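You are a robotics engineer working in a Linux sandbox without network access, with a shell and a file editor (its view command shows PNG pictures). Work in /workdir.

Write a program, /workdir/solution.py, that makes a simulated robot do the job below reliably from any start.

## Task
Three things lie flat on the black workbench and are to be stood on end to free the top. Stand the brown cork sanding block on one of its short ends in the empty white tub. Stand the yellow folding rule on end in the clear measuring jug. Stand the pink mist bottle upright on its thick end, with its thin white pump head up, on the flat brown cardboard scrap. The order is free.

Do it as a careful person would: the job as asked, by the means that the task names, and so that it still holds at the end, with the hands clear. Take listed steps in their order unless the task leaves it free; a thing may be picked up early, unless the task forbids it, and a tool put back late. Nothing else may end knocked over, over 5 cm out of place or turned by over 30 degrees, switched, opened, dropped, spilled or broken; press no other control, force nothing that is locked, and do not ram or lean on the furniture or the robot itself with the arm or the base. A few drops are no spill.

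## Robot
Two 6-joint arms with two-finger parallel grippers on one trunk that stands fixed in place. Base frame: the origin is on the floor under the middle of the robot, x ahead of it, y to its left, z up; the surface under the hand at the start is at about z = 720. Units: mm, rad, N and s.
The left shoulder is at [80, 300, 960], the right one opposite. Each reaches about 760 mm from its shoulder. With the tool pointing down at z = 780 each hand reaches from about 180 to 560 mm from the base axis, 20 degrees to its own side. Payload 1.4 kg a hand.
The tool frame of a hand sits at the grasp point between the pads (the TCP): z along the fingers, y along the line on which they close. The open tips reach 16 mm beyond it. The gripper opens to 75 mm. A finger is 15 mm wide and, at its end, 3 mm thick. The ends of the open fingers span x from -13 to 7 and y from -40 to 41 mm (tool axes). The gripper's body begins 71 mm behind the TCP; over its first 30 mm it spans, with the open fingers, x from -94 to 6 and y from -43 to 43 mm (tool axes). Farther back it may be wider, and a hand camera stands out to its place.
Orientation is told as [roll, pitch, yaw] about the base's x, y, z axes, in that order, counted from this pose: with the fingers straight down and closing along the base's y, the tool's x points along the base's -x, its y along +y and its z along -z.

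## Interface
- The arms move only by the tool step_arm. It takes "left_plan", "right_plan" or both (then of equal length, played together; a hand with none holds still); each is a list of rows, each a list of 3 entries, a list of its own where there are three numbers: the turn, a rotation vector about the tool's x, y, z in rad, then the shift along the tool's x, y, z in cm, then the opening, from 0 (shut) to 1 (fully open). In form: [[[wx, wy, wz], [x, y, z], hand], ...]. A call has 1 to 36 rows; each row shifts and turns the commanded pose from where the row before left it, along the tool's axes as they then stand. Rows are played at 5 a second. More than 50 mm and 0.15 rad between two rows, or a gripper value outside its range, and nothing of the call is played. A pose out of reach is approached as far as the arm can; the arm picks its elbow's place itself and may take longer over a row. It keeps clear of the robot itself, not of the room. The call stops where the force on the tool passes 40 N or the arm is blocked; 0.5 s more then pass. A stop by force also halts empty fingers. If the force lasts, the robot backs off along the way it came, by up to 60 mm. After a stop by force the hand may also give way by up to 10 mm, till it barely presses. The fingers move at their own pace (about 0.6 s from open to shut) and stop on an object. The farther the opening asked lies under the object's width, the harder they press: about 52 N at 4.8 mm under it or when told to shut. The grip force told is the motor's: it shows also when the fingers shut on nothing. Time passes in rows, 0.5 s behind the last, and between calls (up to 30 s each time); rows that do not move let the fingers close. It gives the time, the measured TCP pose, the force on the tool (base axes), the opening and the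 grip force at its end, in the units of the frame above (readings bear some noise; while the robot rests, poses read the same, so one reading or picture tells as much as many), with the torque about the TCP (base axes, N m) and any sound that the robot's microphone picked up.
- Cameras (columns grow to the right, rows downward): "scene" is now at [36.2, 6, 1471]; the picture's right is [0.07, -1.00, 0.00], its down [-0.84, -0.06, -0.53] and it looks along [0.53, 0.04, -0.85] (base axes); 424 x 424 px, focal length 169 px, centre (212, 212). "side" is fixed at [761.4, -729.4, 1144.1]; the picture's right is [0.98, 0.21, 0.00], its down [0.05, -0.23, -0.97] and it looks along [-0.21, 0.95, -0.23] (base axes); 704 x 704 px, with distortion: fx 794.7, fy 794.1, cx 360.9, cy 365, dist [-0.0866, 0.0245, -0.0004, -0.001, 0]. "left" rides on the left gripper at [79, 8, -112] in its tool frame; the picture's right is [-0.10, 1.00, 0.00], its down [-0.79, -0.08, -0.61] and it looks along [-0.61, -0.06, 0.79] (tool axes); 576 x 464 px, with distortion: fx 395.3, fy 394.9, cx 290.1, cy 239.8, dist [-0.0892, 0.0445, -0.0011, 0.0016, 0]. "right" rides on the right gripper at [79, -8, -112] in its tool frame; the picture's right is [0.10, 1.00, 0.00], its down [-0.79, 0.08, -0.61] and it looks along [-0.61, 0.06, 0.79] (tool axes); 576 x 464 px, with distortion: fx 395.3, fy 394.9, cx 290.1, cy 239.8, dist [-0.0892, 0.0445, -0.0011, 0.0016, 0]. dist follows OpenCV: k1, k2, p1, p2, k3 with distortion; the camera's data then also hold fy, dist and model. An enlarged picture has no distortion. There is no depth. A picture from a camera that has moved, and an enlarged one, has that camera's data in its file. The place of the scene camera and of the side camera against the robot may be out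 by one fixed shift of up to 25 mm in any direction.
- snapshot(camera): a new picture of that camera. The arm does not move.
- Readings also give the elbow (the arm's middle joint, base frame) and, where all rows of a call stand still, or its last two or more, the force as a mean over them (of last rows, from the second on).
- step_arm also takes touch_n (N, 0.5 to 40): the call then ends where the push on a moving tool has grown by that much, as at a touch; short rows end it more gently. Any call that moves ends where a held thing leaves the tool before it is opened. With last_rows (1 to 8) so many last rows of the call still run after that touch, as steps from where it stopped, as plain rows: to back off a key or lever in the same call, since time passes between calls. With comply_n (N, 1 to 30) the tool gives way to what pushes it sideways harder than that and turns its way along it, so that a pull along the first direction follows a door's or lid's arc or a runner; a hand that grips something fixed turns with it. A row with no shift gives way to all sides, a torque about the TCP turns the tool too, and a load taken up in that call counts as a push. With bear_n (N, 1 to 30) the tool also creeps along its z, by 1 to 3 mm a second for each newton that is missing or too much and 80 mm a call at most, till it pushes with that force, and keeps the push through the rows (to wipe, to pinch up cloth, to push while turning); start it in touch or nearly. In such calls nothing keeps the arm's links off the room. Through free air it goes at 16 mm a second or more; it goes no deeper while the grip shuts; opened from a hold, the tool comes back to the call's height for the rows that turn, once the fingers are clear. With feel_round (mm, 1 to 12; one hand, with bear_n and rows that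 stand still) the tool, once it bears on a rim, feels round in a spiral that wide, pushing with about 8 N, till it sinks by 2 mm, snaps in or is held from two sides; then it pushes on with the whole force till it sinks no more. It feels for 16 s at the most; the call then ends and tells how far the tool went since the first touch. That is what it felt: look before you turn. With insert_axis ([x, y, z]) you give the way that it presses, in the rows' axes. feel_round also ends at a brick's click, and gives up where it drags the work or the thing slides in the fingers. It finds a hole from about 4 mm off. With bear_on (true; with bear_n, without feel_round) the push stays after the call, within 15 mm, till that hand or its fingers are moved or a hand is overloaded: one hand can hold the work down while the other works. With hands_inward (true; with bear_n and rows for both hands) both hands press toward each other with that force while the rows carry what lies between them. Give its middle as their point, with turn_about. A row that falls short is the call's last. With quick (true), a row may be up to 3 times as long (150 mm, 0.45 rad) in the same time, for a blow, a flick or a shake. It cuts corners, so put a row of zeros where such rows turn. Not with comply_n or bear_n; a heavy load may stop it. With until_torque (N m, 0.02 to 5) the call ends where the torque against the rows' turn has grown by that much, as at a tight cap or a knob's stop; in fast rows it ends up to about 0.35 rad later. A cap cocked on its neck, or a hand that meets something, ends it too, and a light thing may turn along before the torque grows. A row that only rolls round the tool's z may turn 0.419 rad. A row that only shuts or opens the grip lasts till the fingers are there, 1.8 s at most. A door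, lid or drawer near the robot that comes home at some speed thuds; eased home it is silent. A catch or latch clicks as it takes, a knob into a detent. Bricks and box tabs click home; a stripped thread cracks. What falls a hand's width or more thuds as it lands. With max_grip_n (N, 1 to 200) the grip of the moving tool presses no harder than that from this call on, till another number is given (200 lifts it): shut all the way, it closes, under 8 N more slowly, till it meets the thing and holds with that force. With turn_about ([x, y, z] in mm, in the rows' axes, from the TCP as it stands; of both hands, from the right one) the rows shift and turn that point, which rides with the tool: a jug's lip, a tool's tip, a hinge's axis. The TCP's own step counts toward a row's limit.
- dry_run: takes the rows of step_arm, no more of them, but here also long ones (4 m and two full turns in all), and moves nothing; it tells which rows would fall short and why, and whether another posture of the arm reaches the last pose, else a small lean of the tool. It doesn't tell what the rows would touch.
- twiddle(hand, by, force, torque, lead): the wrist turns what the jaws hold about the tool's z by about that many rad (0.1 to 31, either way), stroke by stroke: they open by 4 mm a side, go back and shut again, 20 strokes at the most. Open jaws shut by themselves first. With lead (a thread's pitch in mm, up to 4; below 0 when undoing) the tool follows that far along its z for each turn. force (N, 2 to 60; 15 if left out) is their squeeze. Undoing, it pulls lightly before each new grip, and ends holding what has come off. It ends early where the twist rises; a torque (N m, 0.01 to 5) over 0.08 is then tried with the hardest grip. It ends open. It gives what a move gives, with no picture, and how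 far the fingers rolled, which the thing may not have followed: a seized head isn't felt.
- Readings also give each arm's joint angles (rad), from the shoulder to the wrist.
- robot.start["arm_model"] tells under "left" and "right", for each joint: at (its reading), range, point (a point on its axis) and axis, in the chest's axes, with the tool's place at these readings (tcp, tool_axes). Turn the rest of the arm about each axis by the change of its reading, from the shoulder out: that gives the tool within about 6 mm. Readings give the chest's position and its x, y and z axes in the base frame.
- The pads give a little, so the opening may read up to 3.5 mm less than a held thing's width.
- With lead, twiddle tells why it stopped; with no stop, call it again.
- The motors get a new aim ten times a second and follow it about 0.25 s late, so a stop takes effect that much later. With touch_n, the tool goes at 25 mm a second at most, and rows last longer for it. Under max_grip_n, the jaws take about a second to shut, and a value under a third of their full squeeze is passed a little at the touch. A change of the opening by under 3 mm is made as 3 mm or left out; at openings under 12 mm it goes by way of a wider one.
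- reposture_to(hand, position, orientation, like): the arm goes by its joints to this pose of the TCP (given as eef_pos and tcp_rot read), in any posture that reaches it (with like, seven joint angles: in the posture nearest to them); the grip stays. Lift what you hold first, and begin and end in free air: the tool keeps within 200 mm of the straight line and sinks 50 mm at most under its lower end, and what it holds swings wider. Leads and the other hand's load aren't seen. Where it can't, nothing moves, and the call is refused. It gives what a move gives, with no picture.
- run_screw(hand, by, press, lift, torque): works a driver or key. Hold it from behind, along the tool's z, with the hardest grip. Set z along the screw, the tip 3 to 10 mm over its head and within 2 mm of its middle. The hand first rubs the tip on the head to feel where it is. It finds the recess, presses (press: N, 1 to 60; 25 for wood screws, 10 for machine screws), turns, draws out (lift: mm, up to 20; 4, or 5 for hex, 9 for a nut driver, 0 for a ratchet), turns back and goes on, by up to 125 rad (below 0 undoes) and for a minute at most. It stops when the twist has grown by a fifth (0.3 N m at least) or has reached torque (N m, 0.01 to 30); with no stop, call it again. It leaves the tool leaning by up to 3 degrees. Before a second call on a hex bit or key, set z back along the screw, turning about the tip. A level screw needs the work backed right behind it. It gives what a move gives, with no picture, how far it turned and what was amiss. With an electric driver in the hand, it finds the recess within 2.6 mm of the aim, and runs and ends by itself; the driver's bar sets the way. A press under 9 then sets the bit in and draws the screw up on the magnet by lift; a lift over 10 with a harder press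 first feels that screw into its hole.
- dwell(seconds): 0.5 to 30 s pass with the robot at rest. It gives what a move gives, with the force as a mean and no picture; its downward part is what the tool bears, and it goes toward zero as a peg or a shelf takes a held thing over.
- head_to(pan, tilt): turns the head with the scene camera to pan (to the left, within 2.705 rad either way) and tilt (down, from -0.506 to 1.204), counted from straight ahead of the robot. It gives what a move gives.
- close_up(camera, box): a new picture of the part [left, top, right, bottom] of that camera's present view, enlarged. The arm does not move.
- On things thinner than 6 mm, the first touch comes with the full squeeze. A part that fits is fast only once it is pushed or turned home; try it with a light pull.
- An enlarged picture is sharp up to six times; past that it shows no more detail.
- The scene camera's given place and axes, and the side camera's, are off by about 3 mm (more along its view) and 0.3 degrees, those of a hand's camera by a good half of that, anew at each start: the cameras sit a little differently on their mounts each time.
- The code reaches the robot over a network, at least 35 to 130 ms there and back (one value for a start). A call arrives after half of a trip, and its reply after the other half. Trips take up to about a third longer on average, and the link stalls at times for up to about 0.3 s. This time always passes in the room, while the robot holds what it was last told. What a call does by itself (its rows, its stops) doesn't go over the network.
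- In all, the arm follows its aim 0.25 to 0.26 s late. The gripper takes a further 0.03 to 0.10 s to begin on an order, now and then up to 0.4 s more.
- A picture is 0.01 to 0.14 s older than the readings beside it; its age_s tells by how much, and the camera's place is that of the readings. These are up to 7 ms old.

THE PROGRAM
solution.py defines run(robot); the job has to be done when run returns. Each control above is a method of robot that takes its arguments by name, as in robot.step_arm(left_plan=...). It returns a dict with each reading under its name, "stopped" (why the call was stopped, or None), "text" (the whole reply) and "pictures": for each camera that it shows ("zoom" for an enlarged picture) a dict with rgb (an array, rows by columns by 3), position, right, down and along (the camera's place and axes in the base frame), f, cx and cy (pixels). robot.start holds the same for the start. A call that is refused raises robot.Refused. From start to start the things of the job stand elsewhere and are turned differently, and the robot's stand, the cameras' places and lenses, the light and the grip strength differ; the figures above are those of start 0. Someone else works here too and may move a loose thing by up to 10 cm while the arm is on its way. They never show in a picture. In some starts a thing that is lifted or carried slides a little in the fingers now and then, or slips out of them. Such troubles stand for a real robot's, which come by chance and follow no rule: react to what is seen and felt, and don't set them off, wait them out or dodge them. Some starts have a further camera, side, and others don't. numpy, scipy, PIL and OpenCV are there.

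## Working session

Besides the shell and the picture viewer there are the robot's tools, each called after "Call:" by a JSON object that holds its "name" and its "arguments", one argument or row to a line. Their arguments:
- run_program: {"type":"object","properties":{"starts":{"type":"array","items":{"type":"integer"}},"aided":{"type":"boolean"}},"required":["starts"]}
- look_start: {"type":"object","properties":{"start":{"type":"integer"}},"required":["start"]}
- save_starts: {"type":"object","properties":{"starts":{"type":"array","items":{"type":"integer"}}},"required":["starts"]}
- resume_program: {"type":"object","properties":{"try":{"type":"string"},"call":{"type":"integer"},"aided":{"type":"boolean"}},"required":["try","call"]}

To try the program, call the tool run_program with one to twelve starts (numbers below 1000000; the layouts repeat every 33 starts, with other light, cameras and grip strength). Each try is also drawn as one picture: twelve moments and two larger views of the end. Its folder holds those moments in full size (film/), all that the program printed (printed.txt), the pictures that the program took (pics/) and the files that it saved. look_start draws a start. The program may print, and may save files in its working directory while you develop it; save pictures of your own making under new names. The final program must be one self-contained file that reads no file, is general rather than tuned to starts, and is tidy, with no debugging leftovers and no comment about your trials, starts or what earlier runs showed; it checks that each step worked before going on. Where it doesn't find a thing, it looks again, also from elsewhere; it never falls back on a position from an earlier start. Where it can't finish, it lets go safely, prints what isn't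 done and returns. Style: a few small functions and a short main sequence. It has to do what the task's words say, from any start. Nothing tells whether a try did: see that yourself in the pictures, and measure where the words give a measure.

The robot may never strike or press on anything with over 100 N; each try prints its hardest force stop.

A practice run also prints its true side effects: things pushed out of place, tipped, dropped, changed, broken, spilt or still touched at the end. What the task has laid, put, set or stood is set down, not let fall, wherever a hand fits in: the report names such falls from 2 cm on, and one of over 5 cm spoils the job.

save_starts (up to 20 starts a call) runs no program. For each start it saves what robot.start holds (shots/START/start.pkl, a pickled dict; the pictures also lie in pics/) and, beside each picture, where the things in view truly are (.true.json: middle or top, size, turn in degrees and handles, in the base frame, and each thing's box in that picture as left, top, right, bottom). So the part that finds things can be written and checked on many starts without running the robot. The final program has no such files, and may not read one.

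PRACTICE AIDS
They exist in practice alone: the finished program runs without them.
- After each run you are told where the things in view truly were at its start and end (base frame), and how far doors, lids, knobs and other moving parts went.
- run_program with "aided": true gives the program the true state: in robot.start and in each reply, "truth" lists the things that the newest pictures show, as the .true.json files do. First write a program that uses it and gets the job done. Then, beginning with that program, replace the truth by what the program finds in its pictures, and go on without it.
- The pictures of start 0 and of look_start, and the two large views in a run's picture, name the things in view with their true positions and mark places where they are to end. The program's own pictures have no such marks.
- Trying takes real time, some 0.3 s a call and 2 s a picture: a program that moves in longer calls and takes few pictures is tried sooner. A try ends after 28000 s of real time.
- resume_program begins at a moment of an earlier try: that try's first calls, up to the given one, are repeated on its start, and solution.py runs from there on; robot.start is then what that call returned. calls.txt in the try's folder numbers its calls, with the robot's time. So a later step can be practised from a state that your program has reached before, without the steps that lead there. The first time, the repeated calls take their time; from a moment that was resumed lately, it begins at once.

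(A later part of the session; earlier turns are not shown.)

```bash
cd /workdir && ls && wc -l src/*.py debug.py && cat build.sh && cat src/a_geometry.py src/b_things.py
```

```text
ba.py
ba_005_start23.pkl
ba_005_start4.pkl
base.py
build.sh
debug.py
ds.py
dv.py
e1.py
e2.py
ed.py
err.pkl
err.py
fit0.py
fr.py
grip.py
kin.py
layouts.png
lg.py
m.png
mw.py
old
p1.txt
p2.txt
pics
plot.py
probe_err.py
reach.py
runs
sag.pkl
shots
solution.py
src
start0
t1.py
t_13.py
t_20.py
t_bot.py
t_cb.py
t_col.py
t_edge.py
t_err.py
t_err2.py
t_find.py
t_fing.py
t_fing2.py
t_fr.py
t_fr2.py
t_fr3.py
t_fr4.py
t_fr5.py
t_fric.py
t_hand.py
t_hov.py
t_jug.py
t_ld.py
t_map.py
t_mv.py
t_plan.py
t_reg.py
t_sag.py
t_sag2.py
t_sag3.py
tab.py
vv.py
  152 src/a_geometry.py
  235 src/b_things.py
  218 src/c_belief.py
  209 src/d_room.py
  128 src/e_cell.py
  284 src/f_steps.py
   85 debug.py
 1311 total
#!/bin/bash
cd /workdir; cat src/*.py > solution.py; [ "$1" = final ] || cat debug.py >> solution.py; python -c "import ast;ast.parse(open('solution.py').read())"; wc -l solution.py
"""Stand the sanding block in the tub, the folding rule in the jug and the mist bottle on the cardboard.

The things are found by fitting their outlines to pictures.  The same fits calibrate the scene camera and
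the arms' joint offsets.  A planner picks an arm and a grasp that allow both the pick and the quarter
turn; where there is none, the thing is first laid down again at a handier place.
Lengths are mm, angles rad, poses 4 x 4 matrices in the base frame.
"""
import copy
from collections import namedtuple

import cv2
import numpy as np
from scipy.ndimage import distance_transform_edt, map_coordinates
from scipy.spatial.transform import Rotation

rad = np.radians
X, Y, Z = 0, 1, 2
BENCH = 720.0
JOBS = {'block': 'tub', 'rule': 'jug', 'bottle': 'cardboard'}


class Setback(Exception):
    """A step did not work out."""


def attempt(step, *arguments):
    """Run a step; tells whether it went through."""
    try:
        step(*arguments)
    except Setback as setback:
        print(f'{step.__name__}: {setback}')
        return False
    return True


# ---------------------------------------------------------------- poses

def shift(x=0.0, y=0.0, z=0.0):
    pose = np.zeros(np.broadcast(x, y, z).shape + (4, 4)) + np.eye(4)
    pose[..., X, 3], pose[..., Y, 3], pose[..., Z, 3] = x, y, z
    return pose


def turn(axis, angle):
    pose = np.zeros(np.shape(angle) + (4, 4)) + np.eye(4)
    i, j = (axis + 1) % 3, (axis + 2) % 3
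    pose[..., i, i] = pose[..., j, j] = np.cos(angle)
    pose[..., j, i] = np.sin(angle)
    pose[..., i, j] = -pose[..., j, i]
    return pose


def nudge(six):
    """The pose with this shift and rotation vector."""
    pose = shift(*six[:3])
    pose[:3, :3] = cv2.Rodrigues(np.array(six[3:], float))[0]
    return pose


def difference(start, end):
    """Shift and rotation vector from one pose to another, in the axes of the first."""
    step = np.linalg.inv(start) @ end
    return np.r_[step[:3, 3], Rotation.from_matrix(step[:3, :3]).as_rotvec()]


def apply(pose, points):
    return points @ np.swapaxes(pose[..., :3, :3], -1, -2) + pose[..., None, :3, 3]


def heading(pose):
    return np.arctan2(pose[Y, X], pose[X, X])


def square(x, y, reach):
    return x - reach, x + reach, y - reach, y + reach


def product(*values):
    return [a.ravel() for a in np.meshgrid(*values, indexing='ij')]


# ---------------------------------------------------------------- the arms
# Joint values: base yaw, rise of the upper arm, elbow bend, wrist pitch, wrist yaw, roll.

SIDE = {'left': 1, 'right': -1}
UPPER_ARM, FOREARM, WRIST = 264.0, 252.2, 74.0
TCP = np.array([44.0, 0.0, 166.3])
LOWEST, HIGHEST = rad([-100, -20, 9, -72, -80, -116]), rad([100, 130, 150, 100, 80, 116])
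FRICTION = rad([0.16, 0.7, 0.3, 0.2, 0.24, 0.22])
FULL_OPENING, TIP = 75.0, 16.0

# The robot as balls (x, y, z, radius); a finger's y counts from its pad.
FINGER = np.array([[3, 2, 13, 3], [-2, 2, 13, 3], [4, 3, 0, 4], [-9, 4, 0, 5], [6, 4, -18, 5], [-19, 7, -16, 7],
                   [10, 7, -40, 8], [-36, 10, -38, 10], [10, 9, -62, 10], [-60, 14, -58, 14], [-84, 18, -66, 16]])
PALM = np.array([[x, y, -86, 18] for x in (-10, -78) for y in (-27, 27)])
MOTOR = np.array([[-44, 0, z, 32] for z in (-115, -150, -185)])
HAND_CAMERA = np.array([[15, 0, -114, 10], [50, 0, -114, 12], [93, 0, -114, 22]])
KNUCKLE = np.array([[0, 0, 0, 40], [WRIST, 0, 62, 40]])
LINK = np.array([[x, 0, 15, 45] for x in (-10, 60, 130, 200)])


def carried(pose, balls):
    centres = apply(pose, balls[:, :3])
    return np.concatenate([centres, np.broadcast_to(balls[:, 3:], centres.shape[:-1] + (1,))], -1)


def finger_balls(opening):
    finger = FINGER + [0, opening / 2, 0, 0]
    return [finger, finger * [1, -1, 1, 1]]


class Arm:
    """The kinematics of an arm whose joints stand at their readings plus an offset."""

    def __init__(self, hand, offset=0.0, drift=0.0):
        self.side, self.offset = SIDE[hand], offset
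        self.shoulder = np.array([60.0, 300.0 * self.side, 960.0]) + drift

    def frames(self, joints):
        """Poses of upper arm, forearm, wrist and tool."""
        yaw, rise, bend, pitch, swing, roll = np.moveaxis(joints + self.offset, -1, 0)
        upper = shift(*self.shoulder) @ turn(Z, yaw) @ shift(20) @ turn(Y, -rise)
        fore = upper @ shift(UPPER_ARM) @ turn(Y, bend)
        wrist = fore @ shift(FOREARM) @ turn(Y, pitch)
        tool = wrist @ shift(WRIST) @ turn(Z, swing) @ turn(Y, np.pi / 2) @ turn(Z, roll) @ shift(*TCP)
        return upper, fore, wrist, tool

    def tool(self, joints):
        return self.frames(joints)[-1]

    def solve(self, pose):
        """Joint readings for a tool pose; the elbow comes out straight where it is out of reach."""
        centre = pose[..., :3, 3] - pose[..., :3, :3] @ TCP - self.shoulder
        yaw = np.arctan2(centre[..., Y], centre[..., X])
        local = turn(Z, -yaw) @ pose
        swing = np.arcsin(np.clip(local[..., Y, Z], -1, 1))
        pitch = np.arctan2(-local[..., Z, Z], local[..., X, Z])
        roll = np.arctan2(local[..., Y, X], local[..., Y, Y])
        out = np.hypot(centre[..., X], centre[..., Y]) - 20 - WRIST * np.cos(pitch)
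        up = centre[..., Z] + WRIST * np.sin(pitch)
        bend = np.arccos(np.clip((out ** 2 + up ** 2 - UPPER_ARM ** 2 - FOREARM ** 2) / (2 * UPPER_ARM * FOREARM), -1, 1))
        rise = np.arctan2(up, out) + np.arctan2(FOREARM * np.sin(bend), UPPER_ARM + FOREARM * np.cos(bend))
        return np.stack([yaw, rise, bend, pitch + rise - bend, swing, roll], -1) - self.offset

    def parts(self, joints, opening):
        """The balls of each part of the arm, the fingers first."""
        upper, fore, wrist, tool = self.frames(joints)
        on_tool = [*finger_balls(opening), PALM, MOTOR, HAND_CAMERA + [0, 5 * self.side, 0, 0]]
        links = [carried(wrist, KNUCKLE), carried(fore, LINK), carried(upper, LINK[2:])]
        return [carried(tool, part) for part in on_tool] + links


# ---------------------------------------------------------------- the things
# A box's x runs along its length (the bottle's toward its thick end); a vessel's x points to its handle.

BOXES = {'block': (110, 62, 30), 'rule': (235, 17, 34), 'bottle': (104, 34, 34), 'cardboard': (110, 70, 4)}
CHAMFER = {'block': (1.5, 1.5, 1.5), 'rule': (4, 3, 0.1), 'bottle': (2, 2, 2), 'cardboard': (0.1, 0.1, 0.1)}
VESSELS = {'tub': (49.5, 55.0, 100.0), 'jug': (50.0, 59.5, 145.0)}  # radius at foot and rim, height
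FLOOR = BENCH + 4  # the top of the cardboard and the vessels' bottoms
PUMP_HEAD = np.array([[-62, 0, 0, 12], [-82, 0, 0, 10]])
HANDLE = np.array([[72, 0, 58, 11], [90, 0, 52, 11], [92, 0, 25, 11], [92, 0, -2, 11], [90, 0, -24, 11]])
EXTRAS = {'bottle': PUMP_HEAD, 'jug': HANDLE}
NAMES = ('tub', 'block', 'rule', 'bottle', 'jug', 'cardboard')


# How far a thing's pose may be off: shifts and turns.
LYING = np.r_[12, 12, 0.3, rad([0.1, 0.1, 8])]
TUMBLED = np.r_[12, 12, 6, rad([8, 8, 8])]
STANDING = np.r_[15, 15, 1, rad([8, 8, 25])]
IN_HAND = np.r_[2, 0.5, 2, rad([0.7, 1.5, 0.7])]
ASKEW = np.r_[3, 2, 3, rad([5, 3, 3])]
SLIDING = np.r_[7, 0.5, 7, rad([0.7, 12, 0.7])]


class Thing:
    """Its pose is anchor @ nudge(correction) @ rest; while it is held, the tool takes the anchor's place."""

    def __init__(self, name, rolled=False):
        self.name, self.rolled = name, rolled
        self.anchor = self.rest = self.spread = self.holder = None
        if name in VESSELS:
            foot, rim, height = VESSELS[name]
            self.size = np.array([2 * rim, 2 * rim, height])
            angle, top = product(rad(np.arange(0, 360, 10)), [0, 1])
            radius = np.where(top, rim, foot)
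            self.corners = np.stack([radius * np.cos(angle), radius * np.sin(angle), (top - 0.5) * height], -1)
        else:
            order = [X, Z, Y] if rolled else [X, Y, Z]
            self.size, cut = np.array(BOXES[name], float)[order], np.array(CHAMFER[name])[order]
            signs = np.stack(product([-1, -0.6, 0.6, 1], [-1, 1], [-1, 1]), -1)
            self.corners = np.vstack([signs * (self.size / 2 - cut * (1 - keep)) for keep in np.eye(3)])

    def placed(self, anchor, rest, spread, holder=None):
        thing = copy.copy(self)
        thing.anchor, thing.rest, thing.spread, thing.holder = anchor, rest, spread, holder
        return thing

    def laid(self, x, y, yaw, spread=LYING):
        return self.placed(shift(x, y, BENCH), turn(Z, yaw) @ shift(z=self.size[Z] / 2), spread)

    def stood(self, pose):
        foot = self.foot(pose)
        return self.placed(shift(*foot[:2], FLOOR), shift(*-foot) @ pose, STANDING)

    def foot(self, pose):
        """The middle of the lower end."""
        return pose[:3, 3] - pose[:3, X] * np.sign(pose[Z, X]) * self.size[X] / 2

    def sides(self):
        """The thing itself and, where that differs, the same on its other long side."""
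        return [self, Thing(self.name, not self.rolled)] if self.name in ('block', 'rule') else [self]

    def balls(self):
        """Balls that fill a box-shaped thing."""
        radius = self.size.min() / 2
        spans = [np.linspace(radius - s / 2, s / 2 - radius, int(np.ceil(s / 35 + 0.7)) if s > 2 * radius else 1)
                 for s in self.size]
        corners = np.stack(product(*np.outer(self.size / 2 - 2, [-1, 1]), [2]), -1)
        return np.vstack([np.stack(product(*spans, [radius]), -1), corners, *EXTRAS.get(self.name, ())])

    def distance(self, points):
        """From points in the thing's own axes to its surface; a vessel is hollow."""
        if self.name in VESSELS:
            foot, rim, height = VESSELS[self.name]
            wall = foot + (rim - foot) * np.clip(points[..., Z] / height + 0.5, 0, 1) - 1
            gap = np.hypot(np.hypot(points[..., X], points[..., Y]) - wall, np.maximum(points[..., Z] - height / 2, 0)) - 1
        else:
            beyond = np.abs(points) - self.size / 2
            gap = np.linalg.norm(np.maximum(beyond, 0), axis=-1) + np.minimum(beyond.max(-1), 0)
        for ball in EXTRAS.get(self.name, ()):
            gap = np.minimum(gap, np.linalg.norm(points - ball[:3], axis=-1) - ball[3])
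        return gap


# ---------------------------------------------------------------- pictures

# For warmth, greenness and log brightness: a thing's range, and the weight that sets it off from the bench.
COLOURS = {'block': ((0.25, 0.85, 1), (-0.06, 0.08, -0.5), (3.95, 5.6, 0.12)),
           'rule': ((0.25, 1.1, 0.3), (0.13, 0.45, 0.7), (3.74, 5.6, 0.2)),
           'bottle': ((-0.2, 0.1, -0.3), (-0.3, -0.05, -2), (4.2, 5.6, 0.3)),
           'cardboard': ((0.07, 0.4, 0.6), (0.0, 0.09, 0.6), (2.83, 5.1, 0.45)),
           'tub': ((-0.15, 0.08, -0.2), (-0.03, 0.05, 0), (4.76, 5.63, 0.3)),
           'jug': ((-0.22, 0.05, -0.3), (-0.07, 0.06, 0.5), (3.95, 5.06, 0.45))}


def colour_gains(camera, rgb):
    """Channel gains that undo a camera's colour cast, judged from white things or, close by, from the bench."""
    pixels = rgb.reshape(-1, 3).astype(float)
    low, high, tone = (130, 245, [1, 1, 1]) if camera == 'scene' else (15, 90, [1.04, 0.98, 0.98])
    pixels = pixels[(pixels.min(1) > low) & (pixels.max(1) < high) & (pixels.min(1) > 0.77 * pixels.max(1))]
    if len(pixels) < 500:
        return np.ones(3)
    return tone / np.median(pixels / pixels.mean(1, keepdims=True), axis=0)


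def camera_pose(picture):
    pose = shift(*picture['position'])
    pose[:3, :3] = np.transpose([picture['right'], picture['down'], picture['along']])
    return pose


def sample(image, pixels):
    """Bilinear values of an image; NaN outside it."""
    return map_coordinates(image, np.moveaxis(pixels[..., ::-1] - 0.5, -1, 0), order=1, cval=np.nan)


class View:
    """One picture with its camera and the arms' readings."""

    def __init__(self, camera, picture, gains, joints, openings):
        self.camera, self.picture, self.joints, self.openings = camera, picture, joints, openings
        self.pose = camera_pose(picture)
        self.rgb = cv2.GaussianBlur((picture['rgb'] * gains).astype(np.float32), (0, 0), 0.7)
        self.shape = self.rgb.shape[:2]
        r, g, b = np.moveaxis(cv2.GaussianBlur(self.rgb, (0, 0), 1.0), -1, 0)
        self.light = (r + g + b) / 3
        scale = np.minimum(self.light + 15, 330 - 0.85 * self.light)  # colours pale in the highlights
        self.features = (r - b) / scale, (g - (r + b) / 2) / scale, np.log(self.light + 8)

    def project(self, pose, points):
        """Pixels of points, seen with the camera at this pose; NaN behind it."""
        local = (points - pose[:3, 3]) @ pose[:3, :3]
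        depth = np.where(local[..., Z] > 5, local[..., Z], np.nan)
        x, y = local[..., X] / depth, local[..., Y] / depth
        k1, k2, p1, p2, k3 = self.picture.get('dist', np.zeros(5))
        r2 = np.minimum(x * x + y * y, 1.5)
        gain = 1 + r2 * (k1 + r2 * (k2 + r2 * k3))
        x, y = x * gain + 2 * p1 * x * y + p2 * (r2 + 2 * x * x), y * gain + p1 * (r2 + 2 * y * y) + 2 * p2 * x * y
        return np.stack([self.picture['f'] * x + self.picture['cx'],
                         self.picture.get('fy', self.picture['f']) * y + self.picture['cy']], -1)

    def cover(self, pose, parts, margin):
        """Mask of the pixels that these convex groups of balls take up."""
        mask = np.zeros(self.shape, np.uint8)
        ring = np.stack([np.cos(np.arange(8) * np.pi / 4), np.sin(np.arange(8) * np.pi / 4)], -1)
        for balls in parts:
            pixels, depth = self.project(pose, balls[:, :3]), (balls[:, :3] - pose[:3, 3]) @ pose[:3, Z]
            if np.isfinite(pixels).all():
                radii = (balls[:, 3] + margin) * self.picture['f'] / depth
                outline = (pixels[:, None] + radii[:, None, None] * ring).reshape(-1, 2)
                cv2.fillConvexPoly(mask, cv2.convexHull(np.clip(outline, -9999, 9999).astype(np.int32)), 1)
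        return mask.astype(np.float32)

    def tint(self, name):
        """An image in which the thing stands out from what lies around it by 0.2 or more."""
        beyond = [weight * (feature - (high if weight > 0 else low))
                  for feature, (low, high, weight) in zip(self.features, COLOURS[name])]
        return sum(np.minimum(value, -3 * value) for value in beyond)

    def likeness(self, name):
        """How well each pixel's colour suits the thing, from 0 to 1."""
        return np.prod([np.clip(np.minimum(feature - low, high - feature) / soft + 1, 0, 1)
                        for feature, (low, high, _), soft in zip(self.features, COLOURS[name], (0.1, 0.04, 0.36))], 0)


def outline_samples(corners, pixels, spacing):
    """Points spread along the silhouette of a convex thing, and the outward directions in the picture."""
    hull = cv2.convexHull(pixels.astype(np.float32), returnPoints=False)[:, 0]
    following = np.roll(hull, -1)
    sides = pixels[following] - pixels[hull]
    lengths = np.linalg.norm(sides, axis=1)
    ends = np.cumsum(lengths)
    along = np.linspace(0, ends[-1], int(np.clip(ends[-1] / spacing, 20, 600)), endpoint=False) + 1e-3
    side = np.searchsorted(ends, along)
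    left = ((ends[side] - along) / lengths[side])[:, None]
    normals = sides[side, ::-1] * [1, -1] / lengths[side, None]
    normals *= np.sign(((pixels[hull[side]] - pixels.mean(0)) * normals).sum(1, keepdims=True))
    return corners[hull[side]] * left + corners[following[side]] * (1 - left), normals


def find_edges(view, tint, pixels, normals, reach):
    """How far along each normal the thing ends in the picture; NaN where it shows no edge."""
    steps = np.arange(-reach - 4, reach + 4.1, 0.5)
    lines = (pixels[:, None, None] + steps[:, None, None] * normals[:, None, None]
             + np.array([-2, 0, 2])[:, None] * (normals[:, ::-1] * [1, -1])[:, None, None])
    profile = sample(tint, lines).mean(-1)
    drop = np.nan_to_num(profile[:, :-8] - profile[:, 8:])
    rough = steps[4:-4][drop.argmax(1)]
    colour = np.stack([sample(view.rgb[..., c], lines).mean(-1) for c in range(3)], -1)
    change = np.nan_to_num(((colour[:, :-4] - colour[:, 4:]) ** 2).sum(-1))
    weight = change ** 2 * (np.abs(steps[2:-2] - rough[:, None] + 0.5) <= 2.5)
    return np.where(drop.max(1) > 0.05, weight @ steps[2:-2] / (weight.sum(1) + 1e-9), np.nan)


def search(view, camera, hidden, thing, area, yaws=None, unseen=0.3):
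    """The (score, x, y, yaw) at which a thing lying within the area best explains the picture.

    The score is the mean evidence for an edge along the outline, where a hidden part weighs `unseen`.
    """
    tint, like = view.tint(thing.name), view.likeness(thing.name)
    tint[hidden > 0] = like[hidden > 0] = np.nan
    length, width, height = thing.size
    x, y = product(np.arange(area[0], area[1], 5.0), np.arange(area[2], area[3], 5.0))
    promising = sample(cv2.blur(np.nan_to_num(like, nan=0.5), (5, 5)),
                       view.project(camera, np.stack([x, y, 0 * x + BENCH + height * 0.7], -1))) > 0.4
    places = shift(x, y, BENCH)[promising][::1 + promising.sum() // 6000]
    if thing.name in VESSELS:
        foot, rim, _ = VESSELS[thing.name]
        normals = turn(Z, rad(np.arange(0, 360, 12)))[:, :3, X]
        low, high, yaws = normals * foot, normals * rim, [0.0]
    else:
        along, side = product(np.linspace(-0.42, 0.42, 2 + int(length / 30)), [-1, 1])
        across, end = product([-0.25, 0.25], [-1, 1])
        low = high = np.r_[np.c_[along, side / 2, 0 * side], np.c_[end / 2, across, 0 * end]] * thing.size
        normals = np.r_[np.c_[0 * side, side, 0 * side], np.c_[end, 0 * end, 0 * end]]
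        yaws = np.linspace(0, np.pi, int(length / 5), endpoint=False) if yaws is None else yaws
    best = (0.0, 0.0, 0.0, 0.0)
    for yaw in yaws if len(places) else ():
        poses, outward = places @ turn(Z, yaw), apply(turn(Z, yaw), normals)
        facing = ((camera[:3, 3] - apply(poses, low)) * outward).sum(-1, keepdims=True) > 0
        edge = np.where(facing, apply(poses, low), apply(poses, high + [0, 0, height]))
        inner, outer = view.project(camera, edge - 5 * outward), view.project(camera, edge + 5 * outward)
        evidence = np.clip((sample(tint, inner) - sample(tint, outer)) / 0.2, 0, 1) * (0.3 + 0.7 * sample(like, inner))
        score = np.nansum(evidence, 1) / np.where(np.isfinite(evidence), 1, unseen).sum(1)
        best = max(best, (score.max(), *places[score.argmax(), :2, 3], yaw))
    return best


def find_slit(view, camera):
    """Where across the tool the dark slit between the shut fingers shows, for a camera pose in the tool's axes."""
    across = np.arange(-6, 6, 0.1)
    points = np.stack(np.broadcast_arrays(8, across[:, None], np.arange(-46, -33)), -1)
    light = np.log(sample(view.light, view.project(camera, points)).mean(1) + 5)
    darkness = np.convolve(np.median(light) - light, np.ones(23) / 23, 'same')
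    return across[darkness.argmax()] if darkness.max() > 0.3 else 0.0
```

```bash
cd /workdir && cat src/c_belief.py src/d_room.py
```

```text
# ---------------------------------------------------------------- estimation

SCENE_ERROR = np.r_[12, 12, 12, rad([0.3, 0.3, 0.3])]
JOINT_ERROR = rad([0.5, 0.45, 0.6, 2.2, 1.7, 2.8])
JOINT_PLAY = rad([0.15, 0.2, 0.25, 0.4, 0.25, 0.4])  # the part of the joints' error that changes with the posture
GOOD_FIT = 0.6  # the share of an outline that has to lie on edges


class Belief:
    """One Gaussian over six numbers for each name."""

    def __init__(self, names):
        self.slots = {name: np.arange(6 * i, 6 * i + 6) for i, name in enumerate(names)}
        self.mean, self.cov = np.zeros(6 * len(names)), np.eye(6 * len(names))

    def __getitem__(self, name):
        return self.mean[self.slots[name]]

    def forget(self, name, spread, keep=0.0):
        slot = self.slots[name]
        self.mean[slot] *= keep
        self.cov[slot] *= keep
        self.cov[:, slot] *= keep
        self.cov[slot, slot] += (1 - keep ** 2) * spread ** 2

    def prior(self, names):
        index = np.concatenate([self.slots[name] for name in names])
        return index, self.mean[index], self.cov[np.ix_(index, index)]

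    def adopt(self, names, mean, cov):
        """Take over a better estimate for some names; the others follow as far as they are correlated."""
        index, old_mean, old_cov = self.prior(names)
        gain = np.linalg.solve(old_cov, self.cov[index]).T
        self.mean = self.mean + gain @ (mean - old_mean)
        cov = self.cov + gain @ (cov - old_cov) @ gain.T
        self.cov = (cov + cov.T) / 2


def refine(misses, start, mean, cov, noise, tolerance):
    """Robust least squares with a Gaussian prior; gives the estimate and its covariance."""
    information, probes = np.linalg.inv(cov), np.sqrt(np.diag(cov)) * 1e-3
    estimate = start
    for _ in range(2):
        miss = misses(estimate)
        slope = np.stack([(misses(estimate + step) - miss) / step.sum() for step in np.diag(probes)], 1)
        slope, miss = np.nan_to_num(slope), np.nan_to_num(miss, nan=1e3)
        step = np.zeros_like(estimate)
        for _ in range(4):
            weighted = slope.T / (1 + ((miss + slope @ step) / tolerance) ** 2) / noise ** 2
            total = weighted @ slope + information
            step = -np.linalg.solve(total, weighted @ miss + information @ (estimate - mean))
        estimate = estimate + step
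    return estimate, np.linalg.inv(total)


class Model:
    """What is known about the cameras, the arms and the things."""

    def __init__(self, joints):
        self.belief = Belief(['scene', *SIDE, *(hand + ' play' for hand in SIDE), *NAMES])
        self.belief.forget('scene', SCENE_ERROR)
        for hand in SIDE:
            self.belief.forget(hand, JOINT_ERROR)
            self.belief.forget(hand + ' play', JOINT_PLAY)
        self.home, self.joints = joints, dict(joints)
        self.things, self.mounts, self.clutter = {}, {}, np.full((2, 1, 1), np.inf)

    def arm(self, hand, state=None):
        """The true arm.  In the home posture the readings tell the TCP's place rightly, whatever the offsets."""
        state, home = state or self.belief, self.home[hand]
        drift = (Arm(hand).tool(home) - Arm(hand, state[hand]).tool(home))[:3, 3]
        return Arm(hand, state[hand] + state[hand + ' play'], drift)

    def tool(self, hand, state=None):
        return self.arm(hand, state).tool(self.joints[hand])

    def camera(self, view, state=None):
        if view.camera == 'scene':
            return view.pose @ nudge((state or self.belief)['scene'])
        return self.arm(view.camera, state).tool(view.joints[view.camera]) @ self.mounts[view.camera]

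    def pose(self, name, state=None):
        thing = self.things[name]
        anchor = self.tool(thing.holder, state) if thing.holder else thing.anchor
        return anchor @ nudge((state or self.belief)[name]) @ thing.rest

    def hold(self, name):
        """The pose of the tool in the axes of the thing that it holds."""
        return np.linalg.solve(self.pose(name), self.tool(self.things[name].holder))

    def stands(self, name):
        return name in self.things and abs(self.pose(name)[Z, X]) > 0.7

    def put(self, thing):
        self.things[thing.name] = thing
        self.belief.forget(thing.name, thing.spread)

    def take_up(self, name, hand, width, spread):
        """Let a thing go along with a hand; unless it is wedged askew, the pads have squared it up."""
        in_hand = np.linalg.solve(self.tool(hand), self.pose(name))
        if width < self.things[name].size[Y] + 1:
            in_hand = nudge([0, 0, 0, *np.cross(in_hand[:3, Y] * np.sign(in_hand[Y, Y]), [0, 1, 0])]) @ in_hand
            in_hand[Y, 3] = 0
        self.put(self.things[name].placed(None, in_hand, spread, hand))

    def hidden(self, view, ignore=()):
        """Mask of the pixels that show the robot or a known thing."""
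        parts = []
        for hand in SIDE:
            own = self.arm(hand).parts(view.joints[hand], view.openings[hand])
            parts += own[:4] if hand == view.camera else own
        for name, thing in self.things.items():
            if name not in ignore:
                parts.append(carried(self.pose(name), np.c_[thing.corners, np.zeros(len(thing.corners))]))
                parts += [carried(self.pose(name), EXTRAS[name])] if name in EXTRAS else []
        return view.cover(self.camera(view), parts, 5 if view.camera == 'scene' else 2)

    def fit(self, view, name, seen_at=None):
        """Fit a thing's outline to a picture.  A good fit is learnt from and gives its quality, any other 0."""
        thing, tint, eye = self.things[name], view.tint(name), self.camera(view)[:3, 3]
        far = {other: np.linalg.norm(self.pose(other)[:3, 3] - eye) for other in self.things}
        inside = self.stands(name) and not thing.holder
        hidden = self.hidden(view, [other for other in far if far[other] >= far[name] or inside and other == JOBS[name]])
        lowest = BENCH + 75 if inside and name == 'block' else 0
        hands = {view.camera, thing.holder} & set(SIDE)
        names = [name, *hands, *(hand + ' play' for hand in hands)] + ['scene'] * (view.camera == 'scene')
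        _, mean, cov = self.belief.prior(names)
        mean, cov = np.r_[mean, 0], np.pad(cov, (0, 1)) + np.diag(np.r_[0 * mean, 0.5])  # last: the edges' bias

        def state(values):
            return dict(zip(names, values[:-1].reshape(-1, 6)))

        def pixels(values, points):
            return view.project(self.camera(view, state(values)), apply(self.pose(name, state(values)), points))

        def misses(values):
            return ((pixels(values, points) - edges) * normals).sum(1) + values[-1]

        self.quality = self.surprise = 0
        values, corners = mean, thing.corners[np.isfinite(pixels(mean, thing.corners)).all(1)]
        if seen_at is not None:
            wanted = view.project(self.camera(view), apply(seen_at, corners))
            values, _ = refine(lambda v: (pixels(v, corners) - wanted).ravel(), mean, mean, cov, 5, 100)
        for reach in (24, 14, 8, 5, 3)[0 if far[name] < 250 else 1:]:
            corners = corners[np.isfinite(pixels(values, corners)).all(1)]
            if len(corners) < 16:
                return 0
            points, normals = outline_samples(corners, pixels(values, corners), 5)
            at = pixels(values, points)
            shown = (sample(hidden, at) == 0) & (sample(hidden, at + 4 * normals) == 0)
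            shown &= apply(self.pose(name, state(values)), points)[:, Z] > lowest
            if shown.sum() < np.clip(len(points) / 5, 12, 40):
                return 0
            found = find_edges(view, tint, at[shown], normals[shown], reach)
            good = np.isfinite(found)
            if good.sum() < 8:
                return 0
            points, normals = points[shown][good], normals[shown][good]
            edges = at[shown][good] + found[good, None] * normals
            values, spread = refine(misses, values, mean, cov, np.sqrt(good.sum() / 15), reach / 3)
        quality = (np.abs(misses(values)) < (2.8 if far[name] < 250 else 1.8)).sum() / shown.sum()
        surprise = (values - mean) @ np.linalg.solve(cov, values - mean)
        self.quality, self.surprise = quality, surprise
        if quality < GOOD_FIT or surprise > 30:
            return 0
        self.belief.adopt(names, values[:-1], spread[:-1, :-1])
        return quality - surprise / 100

    def choose(self, guesses):
        """Of several (merit, thing, views...), take over the one that fits best; False if none fits."""
        trials = []
        for merit, thing, *views in guesses:
            trial = copy.copy(self)
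            trial.things, trial.belief = dict(self.things), copy.deepcopy(self.belief)
            trial.put(thing)
            quality = sum(trial.fit(view, thing.name) for view in views)
            trials += [(merit + quality, trial, views[0], thing)] if quality else []
        if trials:
            _, trial, view, thing = max(trials, key=lambda tried: tried[0])
            self.things, self.belief = trial.things, trial.belief
            if thing.name in EXTRAS and not (thing.holder or self.stands(thing.name)):
                self.face(view, thing.name)
        return bool(trials)

    def track(self, view, name, doubt=12):
        """Look for a thing where it should be and around there; tells 'seen', 'moved' or None."""
        thing, pose, close = self.things[name], self.pose(name), view.camera != 'scene'
        if self.stands(name):
            return 'seen' if self.fit(view, name) else None
        camera, hidden = self.camera(view), self.hidden(view, NAMES if close else [name])
        x, y, yaw = *pose[:2, 3], heading(pose)
        here = search(view, camera, hidden, thing, square(x, y, doubt), yaw + rad([-6, -3, 0, 3, 6]), 0.1)
        elsewhere = [(search(view, camera, hidden, shape, square(x, y, 130)), shape)
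                     for shape in (thing.sides() if close else [thing])]
        if self.choose((score, shape.laid(*place), view) for (score, *place), shape in elsewhere
                       if score > max(0.72, here[0] + (0.1 if shape is thing else 0.2))):
            return 'moved'
        seen_at = shift(*here[1:3], pose[Z, 3]) @ turn(Z, yaw if name in VESSELS else here[3])
        if here[0] > 0.4 and self.fit(view, name, seen_at) or self.fit(view, name):
            return 'seen'
        if here[0] > 0.7:
            self.choose([(0, thing.laid(*here[1:]), view)])
            return 'seen'
        return None

    def face(self, view, name):
        """Turn the bottle or the jug in the model so that its head or handle lies where the picture shows it."""
        thing, pose, camera = self.things[name], self.pose(name), self.camera(view)
        yaws = rad([0, 180] if name == 'bottle' else np.arange(0, 360, 4))
        light = np.log(cv2.GaussianBlur(view.rgb[..., 1], (0, 0), 1.2) + 15)
        spine = view.project(camera, apply(pose @ turn(Z, yaws), EXTRAS[name][:, :3]))
        across = np.diff(spine, axis=1)[..., ::-1] * [1, -1]
        across *= 16 * view.picture['f'] / np.linalg.norm(pose[:3, 3] - camera[:3, 3]) / np.linalg.norm(across, axis=-1)[..., None]
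        middle, left, right = (sample(light, np.linspace(spine[:, :-1], spine[:, 1:], 4) + side * across) for side in (0, 1, -1))
        contrast = np.nan_to_num(middle - np.maximum(left, right))
        thing.rest = thing.rest @ turn(Z, yaws[np.clip(contrast, -0.2, 0.3).sum((0, 2)).argmax()])


# ---------------------------------------------------------------- free space

MAP_X, MAP_Y, MAP_STEP = (150, 950), (-700, 800), 5
LOW_CLUTTER = BENCH + 55
STAND_EDGE, STAND_TOP = 165.0, 900.0
NEAR_ZONE = 330.0  # nearer than this, what looks tall is the floor in front of the bench


def map_clutter(model, views):
    """Maps of the distance to low and to tall clutter: all that is bright or coloured and no known thing."""
    x, y, z = np.meshgrid(np.arange(*MAP_X, MAP_STEP), np.arange(*MAP_Y, MAP_STEP), BENCH + np.arange(15, 216, 10),
                          indexing='ij')
    filled = np.full(x.shape, np.nan)
    for view in views:
        stuff = ((view.rgb.max(-1) > 115) | (np.ptp(view.rgb, axis=-1) > 28)).astype(np.float32)
        hidden = model.hidden(view) > 0
        stuff = cv2.morphologyEx(np.where(hidden, 0, stuff), cv2.MORPH_OPEN, np.ones((4, 4)))
        stuff = cv2.morphologyEx(stuff, cv2.MORPH_CLOSE, np.ones((5, 5)))
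        stuff[hidden] = np.nan
        filled = np.fmax(filled, sample(stuff, view.project(model.camera(view), np.stack([x, y, z], -1))))
    low = filled[..., 0] > 0.5
    columns = low & ~(filled < 0.5).any(-1) & ((filled > 0.5).sum(-1) >= 18) & (x[..., 0] > NEAR_ZONE)
    count, patches = cv2.connectedComponents(low.astype(np.uint8))
    tall = (np.bincount(patches[columns], minlength=count) >= 4)[patches]
    return [distance_transform_edt(~cells) * MAP_STEP for cells in (low, tall)]


def clearance(model, balls, skip=()):
    """The least gap between each group of balls and the robot's stand, the clutter and the things."""
    points = balls[..., :3]
    cell = (points[..., :2] - [MAP_X[0], MAP_Y[0]]) / MAP_STEP
    row, column = np.moveaxis(np.clip(cell.round().astype(int), 0, np.array(model.clutter[0].shape) - 1), -1, 0)
    gap = np.minimum(np.hypot(model.clutter[0][row, column], np.maximum(points[..., Z] - LOW_CLUTTER, 0)),
                     model.clutter[1][row, column])
    gap = np.minimum(gap, np.hypot(np.maximum(points[..., X] - STAND_EDGE, 0), np.maximum(points[..., Z] - STAND_TOP, 0)))
    for name in set(model.things) - set(skip):
        thing, pose = model.things[name], model.pose(name)
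        near = np.abs(points - pose[:3, 3]).max(-1) < thing.size.max() / 2 + 90
        gap[near] = np.minimum(gap[near], thing.distance((points[near] - pose[:3, 3]) @ pose[:3, :3]))
    return (gap - balls[..., 3]).min(-1)


def height_above_bench(balls):
    return (balls[..., Z] - balls[..., 3]).min(-1) - BENCH


# ---------------------------------------------------------------- planning

COMFORT = rad([10, 10, 35, 12, 25, 12])  # the distance from the joints' limits that counts as ample
PAD = 12.0  # from the TCP to the spot near the tips by which grasps are laid out
BACK_OFF = 45.0
RAISE = rad([0, 8, 0, 0, 0, 0])
DETOUR = 1.2  # the cost of laying a thing down on the way
INSETS = {'block': (20, 16, 12), 'rule': (36, 28, 20), 'bottle': (36, 27, 18)}  # of a grasp from the top end
Plan = namedtuple('Plan', 'cost hand hold direct')


def strain(margin, least, ample):
    """Nothing for an ample margin, 1 for the least one, and infinite below that."""
    return np.where(margin < least, np.inf, np.clip((ample - margin) / (ample - least), 0, None) ** 2)


def opening_for(thing):
    return min(FULL_OPENING, thing.size[Y] + 30)


def arm_cost(model, hand, name, joints):
    """The cost of each run of postures at a thing, by nearness to the joints' limits and to obstacles."""
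    cost = strain(np.minimum(joints - LOWEST, HIGHEST - joints), 0, COMFORT).max(-2).sum(-1)
    able = np.isfinite(cost)
    parts = model.arm(hand).parts(joints[able], opening_for(model.things[name]))
    fingers, body = np.concatenate(parts[:2], -2), np.concatenate(parts[2:], -2)
    finger_gap = np.minimum(clearance(model, fingers, [name]), 3 * height_above_bench(fingers))
    body_gap = np.minimum(clearance(model, body, [name]), height_above_bench(body))
    cost[able] += strain(finger_gap.min(-1), 0, 12) + strain(body_gap.min(-1), 4, 30)
    return cost


def grasps(thing, direct):
    """Tool poses in a thing's axes and their costs.  Direct grasps are near the top end; the others may lean."""
    length, width, height = thing.size
    if direct:
        flip, pitch, inset = product([0] if thing.name == 'bottle' else [0, np.pi], rad(np.arange(-10, 51, 5)),
                                     INSETS[thing.name])
        along, roll = inset - length / 2, 0 * flip
        cost = 0.75 * (inset / max(inset) - 1) ** 2 + 0.2 * ((pitch - rad(15)) / rad(30)) ** 2
    else:
        flip, pitch, along, roll = product([0, np.pi], rad(np.arange(-50, 51, 5)),
                                           np.linspace(-1, 1, 5) * (length / 2 - 22), rad(np.arange(-25, 26, 5)))
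        cost = 0.3 * (along / 100) ** 2 + 0.3 * (pitch / rad(45)) ** 2 + (roll / rad(24)) ** 2
    aim = turn(X, roll) @ turn(Y, -pitch) @ turn(X, np.pi) @ shift(z=-PAD)
    opening = opening_for(thing)
    drop = -BENCH - height_above_bench(carried(aim, np.vstack(finger_balls(opening))))
    level = np.maximum(drop + 5 - height / 2, height / 2 - 24)
    bite = height / 2 - level + drop - np.abs(np.sin(roll)) * (opening + width) / 2  # of the upper finger
    holds = turn(Z, flip) @ shift(along, 0, level) @ aim
    camera = carried(holds, HAND_CAMERA)
    return holds, cost + strain(bite, 5, 16) + strain((thing.distance(camera[..., :3]) - camera[..., 3]).min(-1), 5, 20)


def pick_cost(model, hand, name, tools):
    joints = model.arm(hand).solve(np.stack([tools, shift(z=25) @ tools, tools @ shift(z=-BACK_OFF)], -3))
    return arm_cost(model, hand, name, np.concatenate([joints, joints[..., -1:, :] + RAISE], -2))


def withdrawn(tool):
    return shift(z=22) @ tool @ shift(z=-BACK_OFF)


def ways_to_stand(model, hand, name, holds):
    """For each hold, runs of tool poses from above the goal down to it, and their costs."""
    thing, goal, arm = model.things[name], JOBS[name], model.arm(hand)
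    centre = model.pose(goal)[:2, 3]
    nearer, lean, drop = {'block': ([0, 5], [0], [0, 5, 10]), 'rule': ([0, 8, 16, 24], [0, 8, 16], [0]),
                          'bottle': ([0, 8], [0], [0])}[name]
    swing, nearer, lean, drop = (v[:, None] for v in product(rad(np.arange(-50, 51, 10)), nearer, rad(lean), drop))
    share = np.linspace(1, 0, 5)
    rise = drop + share * (model.things[goal].size[Z] + 18 - drop)
    feet = (shift(*centre, FLOOR) @ turn(Z, np.arctan2(*(centre - arm.shoulder[:2])[::-1])) @ shift(-nearer, 0, rise)
            @ turn(Z, swing) @ turn(Y, -lean * share))
    upright = shift(z=thing.size[X] / 2) @ turn(Y, np.sign(holds[:, X, X]) * np.pi / 2)
    upright = turn(Z, -np.arctan2((upright @ holds)[:, Y, Z], (upright @ holds)[:, X, Z])) @ upright
    poses = feet @ upright[:, None, None]
    tools = poses @ holds[:, None, None]
    cost = arm_cost(model, hand, name, arm.solve(np.concatenate([tools, withdrawn(tools[:, :, -1:])], 2)))
    able = np.isfinite(cost)
    cost[able] += strain(clearance(model, carried(poses[able], thing.balls()), [name, 'cardboard']).min(-1), 3, 16)
    return tools, cost + (0.1 * (swing / rad(40)) ** 2 + 0.01 * nearer + 0.7 * lean + 0.04 * drop)[:, 0]


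def handy_spots(model, name, direct_grasps):
    """Free places to lay a thing, each with the cost of standing it up from there."""
    thing = model.things[name]
    x, y, yaw = product(np.arange(300, 561, 40), np.arange(-200, 441, 40), rad(np.arange(0, 360, 15)))
    spots = shift(x, y, BENCH + thing.size[Z] / 2) @ turn(Z, yaw)
    balls = carried(spots, thing.balls())
    crowding = strain(np.minimum(clearance(model, balls, [name]), balls[..., X].min(-1) - 230), 12, 40)
    spots, crowding = spots[np.isfinite(crowding)], crowding[np.isfinite(crowding)]
    onward = np.full(len(spots), 20.0)
    for cost, hand, hold, _ in sorted(direct_grasps, key=lambda plan: plan.cost)[:24:2]:
        onward = np.minimum(onward, cost + pick_cost(model, hand, name, spots @ hold))
    return spots, crowding + onward


def ways_to_lay(model, hand, name, holds, spots):
    """For each hold, runs of tool poses from above a free place down to it, and their costs."""
    places, cost = spots
    best = np.argsort(cost + 1e-4 * np.linalg.norm(places[:, :3, 3] - model.pose(name)[:3, 3], axis=1))[:250]
    tools = places[best] @ holds[:, None]
    return shift(z=np.array([30.0, 15.0, 0.0])) @ tools[:, :, None], cost[best] + pick_cost(model, hand, name, tools)


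def direct_grasps(model, name):
    """Plans for all the grasps from which the thing can be stood at its goal, costed without the pick."""
    holds, cost = grasps(model.things[name], True)
    return [Plan(total, hand, hold, True) for hand in SIDE
            for total, hold in zip(cost + ways_to_stand(model, hand, name, holds)[1].min(1), holds) if total < np.inf]


def plan_pick(model, name):
    """The best way to pick a thing up: to stand it at once, or else to lay it somewhere handier."""
    pose, direct = model.pose(name), direct_grasps(model, name)
    if not direct:
        raise Setback(f'there is no room to reach the {JOBS[name]}')
    plans = [plan._replace(cost=plan.cost + pick_cost(model, plan.hand, name, pose @ plan.hold[None])[0])
             for plan in direct]
    if min(plan.cost for plan in plans) > min(plan.cost for plan in direct) + DETOUR:
        spots = handy_spots(model, name, direct)
        holds, awkward = grasps(model.things[name], False)
        for hand in SIDE:
            cost = awkward + pick_cost(model, hand, name, pose @ holds)
            best = np.argsort(cost)[:20]
            total = DETOUR + cost[best] + ways_to_lay(model, hand, name, holds[best], spots)[1].min(1, initial=np.inf)
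            plans.append(Plan(total.min(), hand, holds[best[total.argmin()]], False))
    plan = min(plans, key=lambda plan: plan.cost)
    if plan.cost == np.inf:
        raise Setback(f'no hand can get at the {name}')
    return plan


def held_by(model, hand):
    return [name for name, thing in model.things.items() if thing.holder == hand]


def route(model, hand, end, opening):
    """Joint values that lead to the end clear of everything, by way of another posture if need be."""
    start, arm = model.joints[hand], model.arm(hand)
    held = held_by(model, hand)

    def gaps(joints):
        loads = [carried(arm.tool(joints) @ np.linalg.inv(model.hold(name)), model.things[name].balls()) for name in held]
        balls = np.concatenate(arm.parts(joints, opening) + loads, -2)
        return np.minimum(clearance(model, balls, held), height_above_bench(balls))

    random = np.random.default_rng(0)
    vias = start + (end - start) * random.uniform(0, 1, (400, 1))
    vias += (random.normal(size=(400, 6)) * rad([12, 12, 15, 20, 10, 15]) + 2 * RAISE) * random.uniform(0, 1.6, (400, 1))
    vias = np.vstack([(start + end) / 2, np.clip(vias, LOWEST + COMFORT / 2, HIGHEST - COMFORT / 2)])
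    paths = np.concatenate([np.linspace(start, vias, 14, axis=1), np.linspace(vias, end, 14, axis=1)], 1)
    gap = gaps(paths)
    from_ends = [np.abs(paths - joints).max(-1) for joints in (start, end)]
    wanted = np.minimum(np.minimum(gap[0, 0] + 120 * from_ends[0], gap[0, -1] + 120 * from_ends[1]), 50)
    cost = (np.maximum(wanted - gap, 0).max(1) / 10) ** 2 + np.linalg.norm(np.diff(paths, axis=1), axis=-1).sum(1)
    best = cost.argmin()
    if gap[best].min() < min(4, gap[0, 0] - 2, gap[0, -1] - 2):
        raise Setback(f'the {hand} arm has no free way')
    return [vias[best], end] if best else [end]
```

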